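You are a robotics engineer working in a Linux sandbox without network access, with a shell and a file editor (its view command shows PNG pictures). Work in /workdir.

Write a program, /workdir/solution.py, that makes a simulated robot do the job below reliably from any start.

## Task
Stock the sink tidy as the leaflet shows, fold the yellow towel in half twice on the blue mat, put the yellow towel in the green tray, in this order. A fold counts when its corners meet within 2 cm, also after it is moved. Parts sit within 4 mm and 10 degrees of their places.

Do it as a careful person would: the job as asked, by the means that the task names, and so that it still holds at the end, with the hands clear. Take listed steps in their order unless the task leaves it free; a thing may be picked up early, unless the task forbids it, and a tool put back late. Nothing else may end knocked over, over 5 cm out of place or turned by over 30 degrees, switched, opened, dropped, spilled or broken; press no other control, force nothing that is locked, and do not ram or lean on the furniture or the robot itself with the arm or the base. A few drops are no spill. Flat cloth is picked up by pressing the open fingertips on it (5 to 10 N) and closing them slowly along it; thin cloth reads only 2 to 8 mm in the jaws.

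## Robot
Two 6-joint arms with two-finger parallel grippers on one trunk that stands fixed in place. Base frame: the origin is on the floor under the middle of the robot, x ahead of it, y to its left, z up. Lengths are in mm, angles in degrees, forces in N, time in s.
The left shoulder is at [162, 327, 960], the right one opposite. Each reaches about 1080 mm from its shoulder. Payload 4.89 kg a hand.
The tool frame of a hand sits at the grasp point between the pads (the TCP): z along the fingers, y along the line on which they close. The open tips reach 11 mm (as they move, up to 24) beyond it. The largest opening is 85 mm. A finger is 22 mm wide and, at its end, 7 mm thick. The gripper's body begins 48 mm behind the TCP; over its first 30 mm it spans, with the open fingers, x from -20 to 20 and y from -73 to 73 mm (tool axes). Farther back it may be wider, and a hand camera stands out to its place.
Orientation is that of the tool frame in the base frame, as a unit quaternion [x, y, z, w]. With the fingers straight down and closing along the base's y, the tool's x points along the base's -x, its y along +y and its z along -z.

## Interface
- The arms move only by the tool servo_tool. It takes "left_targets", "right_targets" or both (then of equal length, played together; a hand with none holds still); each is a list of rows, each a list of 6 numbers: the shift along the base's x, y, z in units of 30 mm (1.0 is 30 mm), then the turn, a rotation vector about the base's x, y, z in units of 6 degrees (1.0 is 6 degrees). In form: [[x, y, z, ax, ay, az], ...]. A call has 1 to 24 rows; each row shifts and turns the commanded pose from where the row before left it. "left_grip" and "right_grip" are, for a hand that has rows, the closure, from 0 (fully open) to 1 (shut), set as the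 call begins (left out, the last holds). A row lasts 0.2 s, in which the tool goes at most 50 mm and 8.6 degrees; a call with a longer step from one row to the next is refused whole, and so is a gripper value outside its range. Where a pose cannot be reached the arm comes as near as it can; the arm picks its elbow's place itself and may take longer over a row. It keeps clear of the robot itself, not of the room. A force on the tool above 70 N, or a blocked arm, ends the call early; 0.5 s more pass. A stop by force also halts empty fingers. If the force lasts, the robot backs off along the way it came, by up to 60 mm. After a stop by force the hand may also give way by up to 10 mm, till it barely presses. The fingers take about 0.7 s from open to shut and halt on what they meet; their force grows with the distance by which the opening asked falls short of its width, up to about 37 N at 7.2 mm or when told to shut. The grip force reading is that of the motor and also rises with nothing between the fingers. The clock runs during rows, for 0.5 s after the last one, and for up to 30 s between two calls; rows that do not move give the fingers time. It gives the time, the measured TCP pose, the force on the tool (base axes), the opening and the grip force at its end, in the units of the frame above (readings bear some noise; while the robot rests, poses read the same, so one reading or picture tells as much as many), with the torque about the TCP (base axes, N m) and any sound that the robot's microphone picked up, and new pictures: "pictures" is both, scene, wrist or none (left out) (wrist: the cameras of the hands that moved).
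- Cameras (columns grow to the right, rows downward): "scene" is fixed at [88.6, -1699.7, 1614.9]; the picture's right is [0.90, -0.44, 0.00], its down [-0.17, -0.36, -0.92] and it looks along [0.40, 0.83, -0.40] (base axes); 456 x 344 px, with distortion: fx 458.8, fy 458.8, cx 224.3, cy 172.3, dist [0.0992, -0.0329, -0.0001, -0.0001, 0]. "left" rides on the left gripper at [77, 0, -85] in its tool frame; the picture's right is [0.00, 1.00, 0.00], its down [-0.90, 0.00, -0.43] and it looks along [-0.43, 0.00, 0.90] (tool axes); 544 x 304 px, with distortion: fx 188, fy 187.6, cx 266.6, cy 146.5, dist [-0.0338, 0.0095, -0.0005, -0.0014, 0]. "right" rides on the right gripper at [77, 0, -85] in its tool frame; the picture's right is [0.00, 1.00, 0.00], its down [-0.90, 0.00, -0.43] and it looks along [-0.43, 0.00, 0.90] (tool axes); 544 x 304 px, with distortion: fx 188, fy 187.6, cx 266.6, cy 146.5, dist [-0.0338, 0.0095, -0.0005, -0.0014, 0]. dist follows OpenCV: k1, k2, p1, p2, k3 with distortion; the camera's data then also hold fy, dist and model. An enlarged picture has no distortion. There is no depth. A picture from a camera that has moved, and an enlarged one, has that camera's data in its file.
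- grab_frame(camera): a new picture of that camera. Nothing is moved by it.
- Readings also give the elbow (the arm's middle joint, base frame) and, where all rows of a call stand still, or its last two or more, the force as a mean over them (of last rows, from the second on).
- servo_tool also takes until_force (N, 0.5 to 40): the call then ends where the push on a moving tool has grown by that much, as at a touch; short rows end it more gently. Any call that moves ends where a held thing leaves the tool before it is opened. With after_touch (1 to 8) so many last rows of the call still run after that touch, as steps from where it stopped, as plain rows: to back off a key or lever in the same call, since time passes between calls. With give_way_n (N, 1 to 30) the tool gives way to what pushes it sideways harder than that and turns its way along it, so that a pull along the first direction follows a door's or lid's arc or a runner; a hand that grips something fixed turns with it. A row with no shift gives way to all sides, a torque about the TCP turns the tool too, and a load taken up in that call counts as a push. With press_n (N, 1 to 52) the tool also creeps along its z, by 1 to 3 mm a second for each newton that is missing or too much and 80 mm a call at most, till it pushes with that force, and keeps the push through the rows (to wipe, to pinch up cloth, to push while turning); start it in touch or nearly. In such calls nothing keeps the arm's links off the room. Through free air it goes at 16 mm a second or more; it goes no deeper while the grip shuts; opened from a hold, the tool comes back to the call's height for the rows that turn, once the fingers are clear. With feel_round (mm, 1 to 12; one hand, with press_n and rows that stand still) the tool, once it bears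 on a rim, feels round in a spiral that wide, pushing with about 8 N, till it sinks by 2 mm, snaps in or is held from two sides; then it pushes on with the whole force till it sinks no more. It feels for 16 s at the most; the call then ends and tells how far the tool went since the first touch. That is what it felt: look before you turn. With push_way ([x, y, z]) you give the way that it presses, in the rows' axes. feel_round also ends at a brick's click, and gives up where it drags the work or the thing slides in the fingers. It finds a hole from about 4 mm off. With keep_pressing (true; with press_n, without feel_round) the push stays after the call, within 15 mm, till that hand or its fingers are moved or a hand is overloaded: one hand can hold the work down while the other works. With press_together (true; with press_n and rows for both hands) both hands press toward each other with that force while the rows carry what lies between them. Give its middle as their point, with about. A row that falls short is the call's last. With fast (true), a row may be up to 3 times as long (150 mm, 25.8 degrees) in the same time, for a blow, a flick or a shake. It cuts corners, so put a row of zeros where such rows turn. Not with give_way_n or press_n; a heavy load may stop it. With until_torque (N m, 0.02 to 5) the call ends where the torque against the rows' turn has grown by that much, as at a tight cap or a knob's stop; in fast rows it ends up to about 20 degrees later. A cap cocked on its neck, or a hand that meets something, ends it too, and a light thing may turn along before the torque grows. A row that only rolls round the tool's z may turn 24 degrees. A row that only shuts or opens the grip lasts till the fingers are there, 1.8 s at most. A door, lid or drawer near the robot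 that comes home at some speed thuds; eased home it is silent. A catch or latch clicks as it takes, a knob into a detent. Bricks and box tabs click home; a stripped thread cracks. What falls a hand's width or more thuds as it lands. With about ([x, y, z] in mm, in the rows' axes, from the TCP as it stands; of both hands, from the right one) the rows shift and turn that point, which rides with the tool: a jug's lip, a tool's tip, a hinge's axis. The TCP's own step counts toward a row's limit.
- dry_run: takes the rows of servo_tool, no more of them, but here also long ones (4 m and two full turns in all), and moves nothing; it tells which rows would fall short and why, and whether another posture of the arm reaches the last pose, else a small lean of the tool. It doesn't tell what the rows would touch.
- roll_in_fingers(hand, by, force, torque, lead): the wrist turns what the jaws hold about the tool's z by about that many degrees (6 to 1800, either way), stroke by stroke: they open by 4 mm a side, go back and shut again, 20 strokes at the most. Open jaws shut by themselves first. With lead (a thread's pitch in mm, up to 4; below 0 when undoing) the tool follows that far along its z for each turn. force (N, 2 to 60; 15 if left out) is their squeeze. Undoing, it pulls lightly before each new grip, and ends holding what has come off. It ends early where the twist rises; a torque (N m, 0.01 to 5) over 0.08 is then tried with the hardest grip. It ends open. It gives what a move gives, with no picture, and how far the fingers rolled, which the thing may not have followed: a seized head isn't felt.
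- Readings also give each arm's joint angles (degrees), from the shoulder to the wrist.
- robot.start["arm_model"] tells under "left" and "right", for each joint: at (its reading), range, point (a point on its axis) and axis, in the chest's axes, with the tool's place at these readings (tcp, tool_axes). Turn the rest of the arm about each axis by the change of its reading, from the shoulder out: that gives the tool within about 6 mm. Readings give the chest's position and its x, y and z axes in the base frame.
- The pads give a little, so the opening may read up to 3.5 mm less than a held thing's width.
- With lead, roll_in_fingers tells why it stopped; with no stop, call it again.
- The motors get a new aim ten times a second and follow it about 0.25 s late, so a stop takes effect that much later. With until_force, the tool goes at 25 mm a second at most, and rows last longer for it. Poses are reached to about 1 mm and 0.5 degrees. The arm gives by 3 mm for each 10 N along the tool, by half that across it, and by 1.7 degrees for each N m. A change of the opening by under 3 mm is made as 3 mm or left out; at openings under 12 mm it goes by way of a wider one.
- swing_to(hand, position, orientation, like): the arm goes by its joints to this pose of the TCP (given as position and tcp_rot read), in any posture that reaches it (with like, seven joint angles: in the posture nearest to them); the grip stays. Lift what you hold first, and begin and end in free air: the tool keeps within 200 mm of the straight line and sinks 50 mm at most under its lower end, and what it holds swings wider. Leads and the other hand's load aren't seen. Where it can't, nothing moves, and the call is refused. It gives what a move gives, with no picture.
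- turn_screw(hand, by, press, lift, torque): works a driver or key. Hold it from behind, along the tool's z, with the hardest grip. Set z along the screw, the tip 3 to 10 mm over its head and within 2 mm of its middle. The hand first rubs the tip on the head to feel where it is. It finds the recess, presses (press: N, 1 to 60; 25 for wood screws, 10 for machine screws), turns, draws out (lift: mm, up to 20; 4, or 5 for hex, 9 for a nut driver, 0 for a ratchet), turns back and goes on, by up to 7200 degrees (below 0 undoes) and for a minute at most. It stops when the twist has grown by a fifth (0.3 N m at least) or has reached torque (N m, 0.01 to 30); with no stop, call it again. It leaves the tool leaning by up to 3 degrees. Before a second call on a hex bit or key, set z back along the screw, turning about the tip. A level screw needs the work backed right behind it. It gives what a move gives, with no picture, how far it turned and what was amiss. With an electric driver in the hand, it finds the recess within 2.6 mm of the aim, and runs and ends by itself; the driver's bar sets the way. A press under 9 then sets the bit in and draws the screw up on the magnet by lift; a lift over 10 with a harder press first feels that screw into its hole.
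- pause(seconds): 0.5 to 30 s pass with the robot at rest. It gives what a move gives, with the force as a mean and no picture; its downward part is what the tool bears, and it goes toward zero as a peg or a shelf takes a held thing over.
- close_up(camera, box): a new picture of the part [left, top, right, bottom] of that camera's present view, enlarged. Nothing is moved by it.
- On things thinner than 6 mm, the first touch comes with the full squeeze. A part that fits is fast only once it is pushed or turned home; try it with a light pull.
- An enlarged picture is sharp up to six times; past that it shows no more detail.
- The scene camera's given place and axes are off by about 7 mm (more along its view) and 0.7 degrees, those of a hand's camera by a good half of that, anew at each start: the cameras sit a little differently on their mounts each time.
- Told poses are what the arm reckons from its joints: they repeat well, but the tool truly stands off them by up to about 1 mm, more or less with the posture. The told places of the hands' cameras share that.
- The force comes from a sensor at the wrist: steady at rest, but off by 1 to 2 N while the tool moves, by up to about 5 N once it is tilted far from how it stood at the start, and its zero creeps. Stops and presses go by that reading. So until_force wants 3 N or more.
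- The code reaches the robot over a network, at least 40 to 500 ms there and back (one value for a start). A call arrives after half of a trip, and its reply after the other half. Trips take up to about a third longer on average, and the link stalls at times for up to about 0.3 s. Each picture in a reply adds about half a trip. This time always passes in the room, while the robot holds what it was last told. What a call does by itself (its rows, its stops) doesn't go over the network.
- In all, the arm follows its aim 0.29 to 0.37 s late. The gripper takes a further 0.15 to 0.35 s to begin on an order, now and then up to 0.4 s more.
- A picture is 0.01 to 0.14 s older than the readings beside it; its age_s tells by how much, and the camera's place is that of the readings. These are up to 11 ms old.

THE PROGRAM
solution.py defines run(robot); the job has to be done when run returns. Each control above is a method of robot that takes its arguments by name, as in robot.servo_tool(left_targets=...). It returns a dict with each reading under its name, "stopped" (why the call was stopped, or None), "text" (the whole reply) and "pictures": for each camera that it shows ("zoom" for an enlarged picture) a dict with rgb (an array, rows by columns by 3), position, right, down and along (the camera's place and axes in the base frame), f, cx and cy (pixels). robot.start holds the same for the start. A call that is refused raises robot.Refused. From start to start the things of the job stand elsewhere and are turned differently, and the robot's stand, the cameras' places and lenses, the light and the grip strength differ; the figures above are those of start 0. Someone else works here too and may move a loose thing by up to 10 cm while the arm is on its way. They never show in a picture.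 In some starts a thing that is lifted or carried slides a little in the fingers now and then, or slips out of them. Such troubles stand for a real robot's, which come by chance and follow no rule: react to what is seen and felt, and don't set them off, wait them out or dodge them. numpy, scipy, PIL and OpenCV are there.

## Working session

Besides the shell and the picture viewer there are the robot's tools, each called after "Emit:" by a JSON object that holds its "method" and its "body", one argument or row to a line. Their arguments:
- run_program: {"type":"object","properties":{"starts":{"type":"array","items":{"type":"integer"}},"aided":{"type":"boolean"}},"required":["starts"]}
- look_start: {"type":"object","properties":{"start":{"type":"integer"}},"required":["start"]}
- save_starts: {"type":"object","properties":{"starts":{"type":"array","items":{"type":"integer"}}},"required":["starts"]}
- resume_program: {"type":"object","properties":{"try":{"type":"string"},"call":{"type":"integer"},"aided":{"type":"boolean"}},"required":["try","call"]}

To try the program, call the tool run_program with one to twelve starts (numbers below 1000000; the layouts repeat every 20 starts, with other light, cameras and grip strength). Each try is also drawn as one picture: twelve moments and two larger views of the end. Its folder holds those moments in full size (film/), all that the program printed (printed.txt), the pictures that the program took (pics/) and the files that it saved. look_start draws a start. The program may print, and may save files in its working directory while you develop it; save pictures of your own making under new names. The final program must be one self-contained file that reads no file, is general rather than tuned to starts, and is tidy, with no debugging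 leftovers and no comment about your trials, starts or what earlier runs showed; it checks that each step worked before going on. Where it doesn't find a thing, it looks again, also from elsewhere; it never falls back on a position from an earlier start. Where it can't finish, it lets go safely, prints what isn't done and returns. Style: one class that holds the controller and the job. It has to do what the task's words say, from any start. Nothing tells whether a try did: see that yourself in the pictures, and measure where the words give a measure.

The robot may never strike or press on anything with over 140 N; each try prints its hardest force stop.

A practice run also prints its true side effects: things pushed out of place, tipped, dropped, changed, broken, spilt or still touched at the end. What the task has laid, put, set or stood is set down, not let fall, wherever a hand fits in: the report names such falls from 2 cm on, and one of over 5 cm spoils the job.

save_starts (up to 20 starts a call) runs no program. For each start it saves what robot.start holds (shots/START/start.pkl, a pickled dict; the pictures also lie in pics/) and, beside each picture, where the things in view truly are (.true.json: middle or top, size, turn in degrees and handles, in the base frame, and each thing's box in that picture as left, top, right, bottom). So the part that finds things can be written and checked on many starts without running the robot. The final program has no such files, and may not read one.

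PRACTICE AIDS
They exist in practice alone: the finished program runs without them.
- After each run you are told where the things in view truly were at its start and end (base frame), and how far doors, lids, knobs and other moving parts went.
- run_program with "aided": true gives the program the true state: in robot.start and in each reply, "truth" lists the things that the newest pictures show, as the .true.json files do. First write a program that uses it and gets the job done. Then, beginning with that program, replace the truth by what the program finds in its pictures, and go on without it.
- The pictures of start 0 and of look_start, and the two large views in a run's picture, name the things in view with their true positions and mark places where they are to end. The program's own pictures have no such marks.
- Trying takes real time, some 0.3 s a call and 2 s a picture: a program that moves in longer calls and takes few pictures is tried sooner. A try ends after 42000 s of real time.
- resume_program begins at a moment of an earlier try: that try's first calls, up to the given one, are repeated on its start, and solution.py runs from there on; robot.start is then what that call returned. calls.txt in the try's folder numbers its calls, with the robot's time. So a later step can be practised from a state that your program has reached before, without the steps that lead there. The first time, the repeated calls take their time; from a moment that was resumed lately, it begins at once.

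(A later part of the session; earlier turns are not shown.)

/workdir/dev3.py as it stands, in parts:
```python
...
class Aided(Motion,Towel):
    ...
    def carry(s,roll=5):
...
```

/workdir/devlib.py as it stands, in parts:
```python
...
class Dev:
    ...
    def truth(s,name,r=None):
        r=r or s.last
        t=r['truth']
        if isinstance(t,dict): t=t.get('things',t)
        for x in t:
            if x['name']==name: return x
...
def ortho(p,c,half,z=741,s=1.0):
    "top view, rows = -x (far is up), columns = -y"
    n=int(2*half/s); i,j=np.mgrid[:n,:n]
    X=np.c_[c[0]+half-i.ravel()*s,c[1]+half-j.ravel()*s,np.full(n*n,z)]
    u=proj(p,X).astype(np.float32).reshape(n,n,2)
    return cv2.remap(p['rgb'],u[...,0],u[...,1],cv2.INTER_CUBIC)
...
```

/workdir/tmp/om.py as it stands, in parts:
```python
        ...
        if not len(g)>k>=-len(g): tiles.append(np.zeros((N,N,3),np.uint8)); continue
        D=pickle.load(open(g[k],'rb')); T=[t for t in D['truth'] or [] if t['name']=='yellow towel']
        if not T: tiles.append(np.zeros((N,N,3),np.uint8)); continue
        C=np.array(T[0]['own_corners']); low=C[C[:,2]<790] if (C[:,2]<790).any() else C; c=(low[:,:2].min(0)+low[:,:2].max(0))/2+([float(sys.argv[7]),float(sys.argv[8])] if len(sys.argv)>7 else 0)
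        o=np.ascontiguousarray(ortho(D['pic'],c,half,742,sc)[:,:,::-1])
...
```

View /workdir/tmp/m.png

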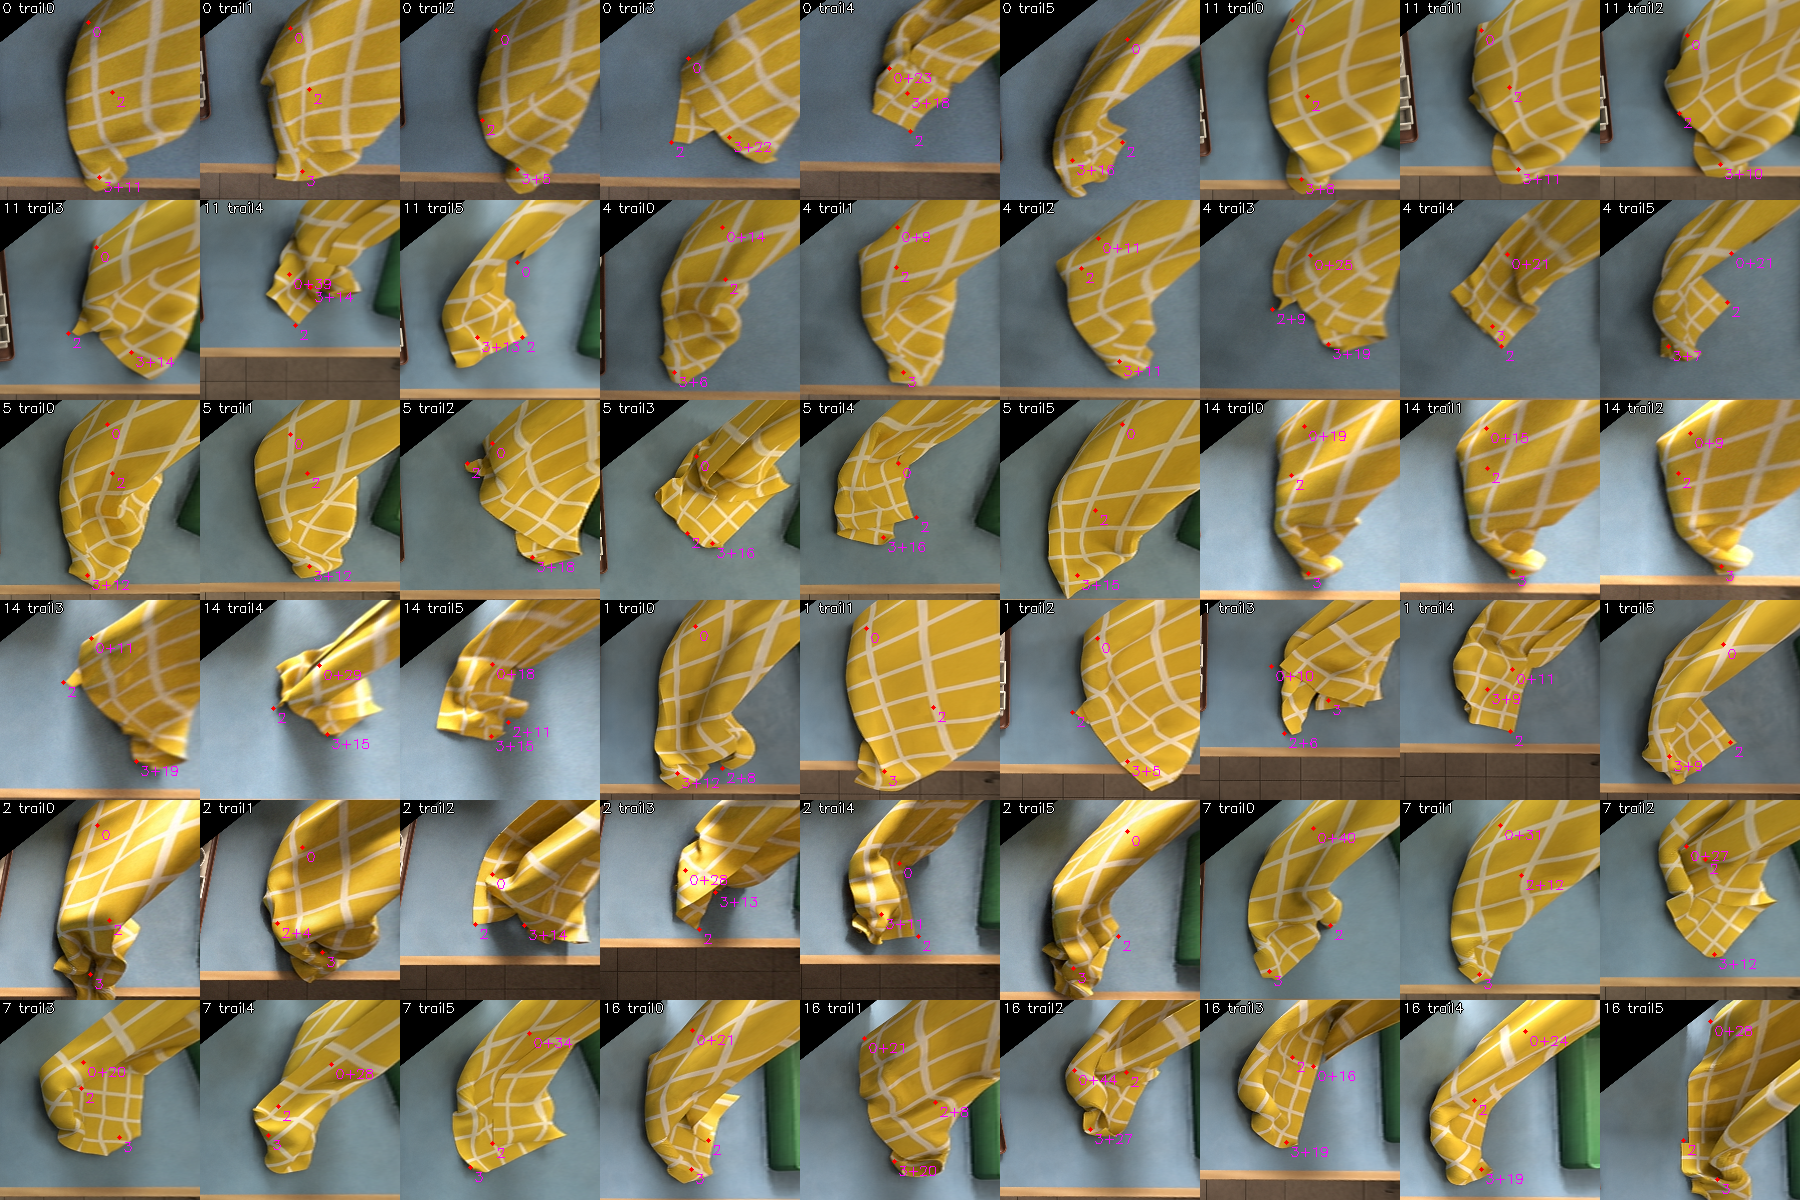

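```bash
cd /workdir
python3 - <<'E'
import pickle,cv2,glob
from devlib import *
tiles=[]
for f,c,h in (('runs/016_start3/02_fold1.pkl',(670,-10),170),('runs/015_start0/13_tailr.pkl',(720,-140),170),('runs/022_start0/../015_start0/02_heapr.pkl',(850,-170),170)):
    D=pickle.load(open(f,'rb')); o=np.ascontiguousarray(ortho(D['pic'],c,h,742,0.6)[:,:,::-1])
    C=np.array([t for t in D['truth'] if t['name']=='yellow towel'][0]['own_corners'])
    for i,p in enumerate(C):
        u=(int((c[1]+h-p[1])/0.6),int((c[0]+h-p[0])/0.6)); cv2.circle(o,u,2,(0,0,255),-1); cv2.putText(o,str(i),(u[0]+4,u[1]+14),0,0.5,(255,0,255),1)
    tiles.append(o)
cv2.imwrite('tmp/m.png',np.hstack(tiles))
E
```

```text
(no output)
```

View /workdir/tmp/m.png

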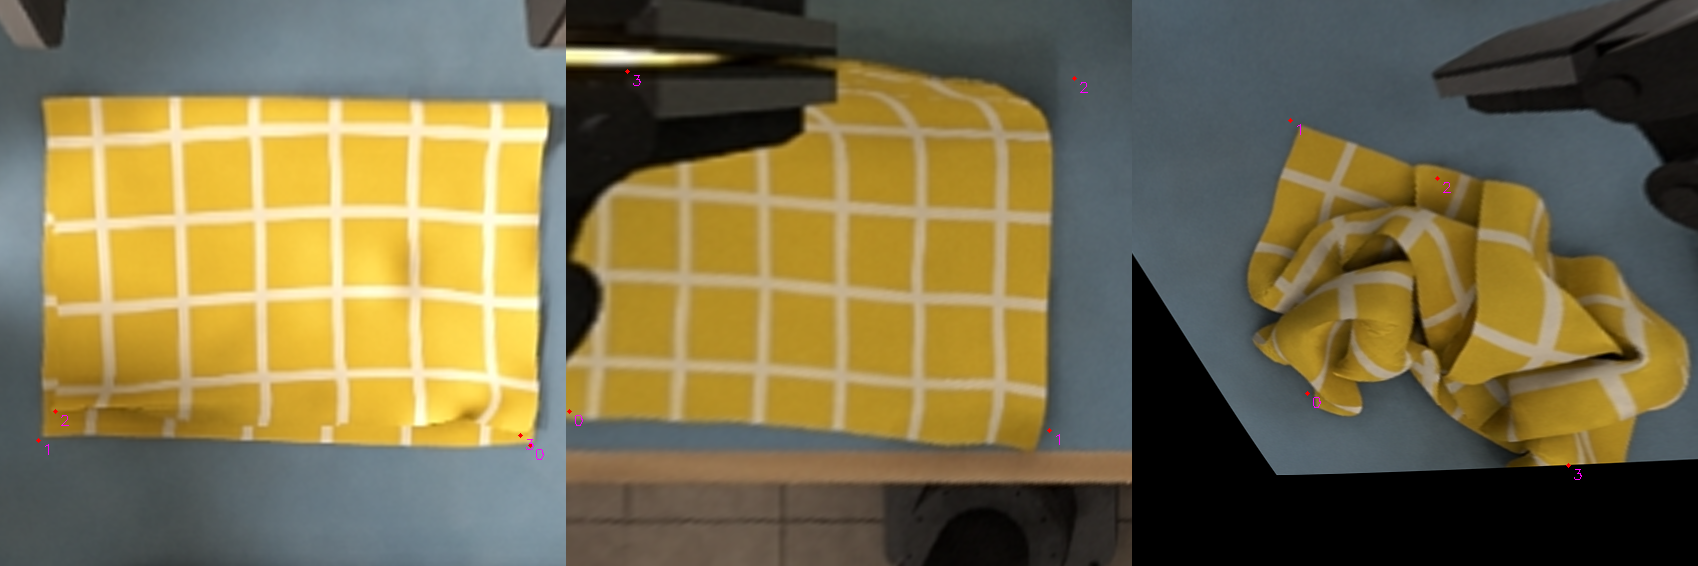

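```bash
cd /workdir; ls
```

```text
__pycache__
bench.py
dev2.py
dev3.py
dev4.py
devlib.py
mont.py
pics
runs
shots
solution.py
src
start0
tmp
```

```bash
cd /workdir; cat src/motion.py; cat src/towel.py
```

```text
import numpy as np
from scipy.spatial.transform import Rotation as Rot

HANDS = ("left", "right")
SIDE = {"left": 1, "right": -1}
OTHER = {"left": "right", "right": "left"}
TABLE = 740.0
TIP = 24.0
DOWN = Rot.from_quat([0, 1, 0, 0])
STILL = [[0.0] * 6]
UP = np.array([0.0, 0.0, 1.0])


class Trouble(Exception):
    """A step did not go as planned."""


class Motion:
    # A pose is [x, y, z, yaw, lean x, lean y]: the place of the shut fingertips, the turn of the hand about
    # the vertical, and the angles by which the fingers point away from straight down.

    @staticmethod
    def heading(angle):
        return np.array([np.cos(np.radians(angle)), np.sin(np.radians(angle))])

    @staticmethod
    def bearing(v):
        return float(np.degrees(np.arctan2(v[1], v[0])))

    @staticmethod
    def unit(v):
        return np.asarray(v, float) / np.linalg.norm(v)

    @staticmethod
    def pose(xy, z, yaw=0.0, lean=(0.0, 0.0)):
        return np.array([xy[0], xy[1], z, yaw, lean[0], lean[1]], float)

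    @staticmethod
    def rotation(q):
        q = np.asarray(q)
        zero = np.zeros_like(q[..., 3])
        lean = Rot.from_rotvec(np.stack([q[..., 5], -q[..., 4], zero], -1), degrees=True)
        return lean * Rot.from_rotvec(np.stack([zero, zero, q[..., 3]], -1), degrees=True) * DOWN

    def where(self, hand):
        rot = Rot.from_quat(self.state[hand + "_tcp_rot"])
        z = rot.apply(UP)
        lean = z[:2] / max(1e-9, np.hypot(*z[:2])) * np.degrees(np.arccos(np.clip(-z[2], -1, 1)))
        yaw = (self.rotation([0, 0, 0, 0, *lean]) * DOWN.inv()).inv() * rot * DOWN.inv()
        joints = self.state[hand + "_joint angles"]
        rough = (joints[6] - joints[0]) * SIDE[hand]
        yaw = rough + (yaw.as_rotvec(degrees=True)[2] - rough + 180) % 360 - 180
        return np.r_[self.state[hand + "_position"] + TIP * z, yaw, lean]

    def arm(self, hand, poses, gap):
        """Balls (centres, radii) that cover the arm at each pose, and how far it is from full stretch."""
        poses = np.atleast_2d(poses)
        axes = self.rotation(poses).as_matrix()
        z, side = axes[:, :, 2], SIDE[hand]
        tcp = poses[:, :3] - TIP * z
        base = np.array([60.0, 420.0 * side, 960.0])
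        wrist = tcp - 242 * z
        reach = np.maximum(np.hypot(*(wrist - base)[:, :2].T), 140)
        turn = np.arctan2(*(wrist - base)[:, 1::-1].T) + side * np.arcsin(134 / reach)
        ahead = np.c_[np.cos(turn), np.sin(turn), 0 * turn]
        across = np.cross(UP, ahead)
        inward = -side * across
        link = np.cross(z, across)
        link /= np.linalg.norm(link, axis=1)[:, None]
        joint = wrist - 100 * link - 134 * inward
        span = np.linalg.norm(joint - base, axis=1)
        along = (joint - base) / span[:, None]
        short = np.clip(span, 60, 816)
        part = (425 ** 2 - 392 ** 2 + short ** 2) / (2 * short)
        elbow = base + along * part[:, None] + np.cross(along, across) * np.sqrt(np.maximum(425 ** 2 - part ** 2, 0))[:, None]
        half = gap / 2
        body = [(0, s * y, back, r) for s in (1, -1) for y, back, r in
                ((half + 5, 5, 12), (half + 9, -20, 14), (half * 0.55 + 28, -52, 21), (32, -80, 21))]
        body += [(0, 0, -85, 34), (0, 0, -120, 40), (0, 0, -160, 42), (0, 0, -200, 42), (0, 0, -242, 44),
                 (0, 0, -265, 42), (77, 0, -95, 27), (50, 0, -115, 22)]
        body = np.array(body, float)
        balls = [tcp[:, None] + np.einsum("nij,kj->nki", axes, body[:, :3])]
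        radii = list(body[:, 3])
        for start, end, count, radius in ((wrist - 120 * link, wrist - 40 * link, 3, 43),
                                          (joint - 15 * inward, joint + 90 * inward, 3, 43),
                                          (joint, elbow, 9, 44), (elbow, elbow + 140 * inward, 3, 62),
                                          (elbow + 138 * inward, base + 138 * inward, 7, 56)):
            balls.append(start[:, None] + (end - start)[:, None] * np.linspace(0, 1, count)[:, None])
            radii += [radius] * count
        twist = np.abs(poses[:, 3] - np.degrees(turn))
        return np.concatenate(balls, 1), np.array(radii), np.minimum(817 - span, 3 * (175 - twist))

    def room(self, hand, poses, gap):
        """The least distance, at each pose, of the arm from the room's things, and from the end of its reach."""
        balls, radii, slack = self.arm(hand, poses, gap)
        balls, radii = balls[:, :-10], radii[:-10]
        free = (balls[:, :, 2] - radii - TABLE)[:, [2, 3, *range(6, len(radii))]].min(1)
        for centre, angle, size, top in self.blocks.values():
            c, s = self.heading(angle)
            d = balls[:, :, :2] - centre
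            out = np.stack([np.abs(d @ [c, s]) - size[0] / 2, np.abs(d @ [-s, c]) - size[1] / 2,
                            balls[:, :, 2] - top], -1)
            dist = np.linalg.norm(np.maximum(out, 0), axis=-1) + np.minimum(out.max(-1), 0)
            free = np.minimum(free, (dist - radii).min(1))
        return free, slack

    def apart(self, left, right, gap):
        """The least distance between the arms for each pair of poses."""
        a, radii, _ = self.arm("left", left, gap)
        b = self.arm("right", right, gap)[0]
        square = (a * a).sum(-1)[:, :, None] + (b * b).sum(-1)[:, None] - 2 * a @ b.transpose(0, 2, 1)
        return (np.sqrt(np.maximum(square, 0)) - radii[:, None] - radii).min((1, 2))

    def servo(self, **order):
        reply = self.robot.servo_tool(**order)
        self.state.update(reply)
        return reply

    def spread(self, ways, step, turn=8.2):
        """The poses, row by row, that lead the hands through their waypoints together."""
        rows = {hand: [self.where(hand)] for hand in ways}
        for goals in zip(*ways.values()):
            count = 1.0
            for hand, goal in zip(ways, goals):
                fine = np.linspace(rows[hand][-1], goal, 9)
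                rots = self.rotation(fine)
                shifts = np.linalg.norm(np.diff(fine[:, :3] - TIP * rots.apply(UP), axis=0), axis=1)
                angles = np.degrees((rots[1:] * rots[:-1].inv()).magnitude())
                count = max(count, 8 * shifts.max() / step, 8 * angles.max() / turn)
            count = int(np.ceil(count))
            for hand, goal in zip(ways, goals):
                rows[hand] += list(np.linspace(rows[hand][-1], goal, count + 1)[1:])
        return {hand: np.array(poses) for hand, poses in rows.items()}

    def move(self, ways, step=46, gap=None, rest=0, **options):
        """Leads each hand through its waypoints. Returns why the move was stopped, or None."""
        rows = {}
        for hand, poses in self.spread(ways, step).items():
            rots = self.rotation(poses)
            shifts = np.diff(poses[:, :3] - TIP * rots.apply(UP), axis=0) / 30
            turns = (rots[1:] * rots[:-1].inv()).as_rotvec(degrees=True) / 6
            rows[hand] = np.c_[shifts, turns].tolist() + STILL * rest
        total = len(rows[hand])
        size = int(np.ceil(total / np.ceil(total / 24)))
        for first in range(0, total, size):
            order = {hand + "_targets": rows[hand][first:first + size] for hand in ways}
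            if gap is not None:
                order.update({hand + "_grip": 1 - gap / 85 for hand in ways})
            stopped = self.servo(**order, **options)["stopped"]
            if stopped:
                return stopped
        return None

    def fit(self, wishes, gap=0.0):
        """For {hand: (pose, way to lean)}: the poses with the least added lean that are in reach and clear."""
        amounts = np.arange(-36.0, 64, 4)
        options, costs = {}, {}
        for hand in HANDS:
            if hand not in wishes:
                options[hand], costs[hand] = self.where(hand)[None], np.zeros(1)
                continue
            q, way = wishes[hand]
            if way is None:
                way = self.unit(q[:2] - [60, 420 * SIDE[hand]])
            poses = q + np.outer(amounts, [0, 0, 0, 0, *way])
            free, slack = self.room(hand, poses, gap)
            cost = np.abs(amounts) + 4 * np.maximum(0, 22 - slack) + 4 * np.maximum(0, 14 - free)
            best = np.argsort(cost)[:12]
            options[hand], costs[hand] = poses[best], cost[best]
        i, j = np.indices((len(costs["left"]), len(costs["right"]))).reshape(2, -1)
        apart = self.apart(options["left"][i], options["right"][j], gap)
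        k = np.argmin(costs["left"][i] + costs["right"][j] + 4 * np.maximum(0, 20 - apart))
        chosen = {"left": options["left"][i[k]], "right": options["right"][j[k]]}
        return {hand: chosen[hand] for hand in wishes}

    def follow(self, wishes, **options):
        """Moves through a list of wishes as fit takes them."""
        steps = [self.fit(wish, options.get("gap") or 0.0) for wish in wishes]
        return self.move({hand: [step[hand] for step in steps] for hand in steps[0]}, **options)
from motion import *

WIDTH, LENGTH = 290.0, 392.0
AHEAD, LEFT = np.array([1.0, 0.0]), np.array([0.0, 1.0])


class Towel:
    def jaw_yaw(self, inward, near):
        """The yaw nearest to `near` at which the jaws close along `inward`."""
        return (self.bearing(inward) - near) % 180 - 90 + near

    def rest(self, hand):
        """Takes an empty hand out of the way."""
        now = self.where(hand)
        spot = self.pose((self.spot[0] - 90, self.spot[1] + 330 * SIDE[hand]), 1060, -60 * SIDE[hand])
        self.follow([{hand: (np.r_[now[:2], max(now[2], 900), now[3:]], None)}, {hand: (spot, None)}])

    def pinch_poses(self, grips, opening, roll):
        wishes = {}
        for hand, (edge, inward, yaw, pitch) in grips.items():
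            middle = edge + inward * (opening / 2 - self.outside)
            ahead = self.heading(yaw)
            wishes[hand] = (self.pose(middle, TABLE + 4, yaw, inward * roll + ahead * pitch), ahead)
        poses = self.fit(wishes, opening)
        for hand, q in poses.items():
            ahead = wishes[hand][1]
            pitch = np.radians(q[4:] @ ahead)
            q[:3] += np.r_[ahead * 8 * np.clip(pitch * 5, -1, 1), 11 * abs(np.sin(pitch))]
        return poses

    def pinch(self, grips, opening=36.0, roll=2.5, force=7):
        """Pinches up cloth for {hand: (point on its edge, inward direction, yaw, pitch)}: the outer finger pushes
        the edge up against the inner one, which stays where it is. Returns the hands that hold nothing."""
        poses = self.pinch_poses(grips, opening, roll)
        lift = lambda dz: {hand: [q + [0, 0, dz, 0, 0, 0]] for hand, q in poses.items()}
        self.move({hand: lift(60)[hand] + lift(22)[hand] for hand in poses}, gap=opening, rest=1)
        self.move(lift(0), step=10)
        self.servo(press_n=force, **{hand + "_targets": STILL * 3 for hand in grips})
        count = int(opening / 4)
        order = {hand + "_grip": 1 for hand in grips}
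        for hand, (_, inward, _, _) in grips.items():
            order[hand + "_targets"] = [[*(inward * opening / 2 / 30 / count), 0, 0, 0, 0]] * count
        self.servo(press_n=force, **order)
        if min(self.state[hand + "_grasp_force"] for hand in grips) < 15:
            self.move({hand: [self.where(hand) + [0, 0, 4, 0, 0, 0]] for hand in grips}, gap=0, rest=3)
        return [hand for hand in grips if self.state[hand + "_finger_gap"] < 0.4]

    def let_go(self, wipes):
        """Opens each hand a little, strokes the pinched cloth out along its wipe and lifts."""
        self.servo(**{hand + "_targets": STILL for hand in wipes}, **{hand + "_grip": 1 - 20 / 85 for hand in wipes})
        ways = {}
        for hand, wipe in wipes.items():
            q = self.where(hand) + [*wipe, 0, 0, 0, 0]
            ways[hand] = [q, q + [0, 0, 25, 0, 0, 0], q + [0, 0, 70, 0, 0, 0]]
        self.move(ways, step=16)

    def both(self, x, height, half, yaws, y=None, lean=0.0):
        y = self.spot[1] if y is None else y
        return {hand: (self.pose((x, y + half * SIDE[hand]), TABLE + height, yaws[hand], (lean, 0)), AHEAD) for hand in HANDS}

    def stretch(self, x, height, start, end, yaws):
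        """Lifts the towel between the hands and parts them till it is taut. Returns half the distance."""
        now = {hand: (self.where(hand) + [0, 0, 60, 0, 0, 0], None) for hand in HANDS}
        self.follow([now, self.both(x, height, start / 2, yaws)], step=40, rest=2)
        ways = {hand: [self.where(hand) + [0, SIDE[hand] * (end - start) / 2, 0, 0, 0, 0]] for hand in HANDS}
        self.move(ways, step=4, until_force=4)
        return (self.where("left")[1] - self.where("right")[1]) / 2

    def lay_tail(self, half, yaws):
        """Draws the hanging towel forward so that its lower half lies flat from the work spot on."""
        x = self.spot[0] - 18
        self.follow([self.both(x, 420, half, yaws)], rest=2)
        self.follow([self.both(x + dx, height, half, yaws) for dx, height in ((10, 390), (110, 325), (225, 200))],
                    step=25, rest=1)
```

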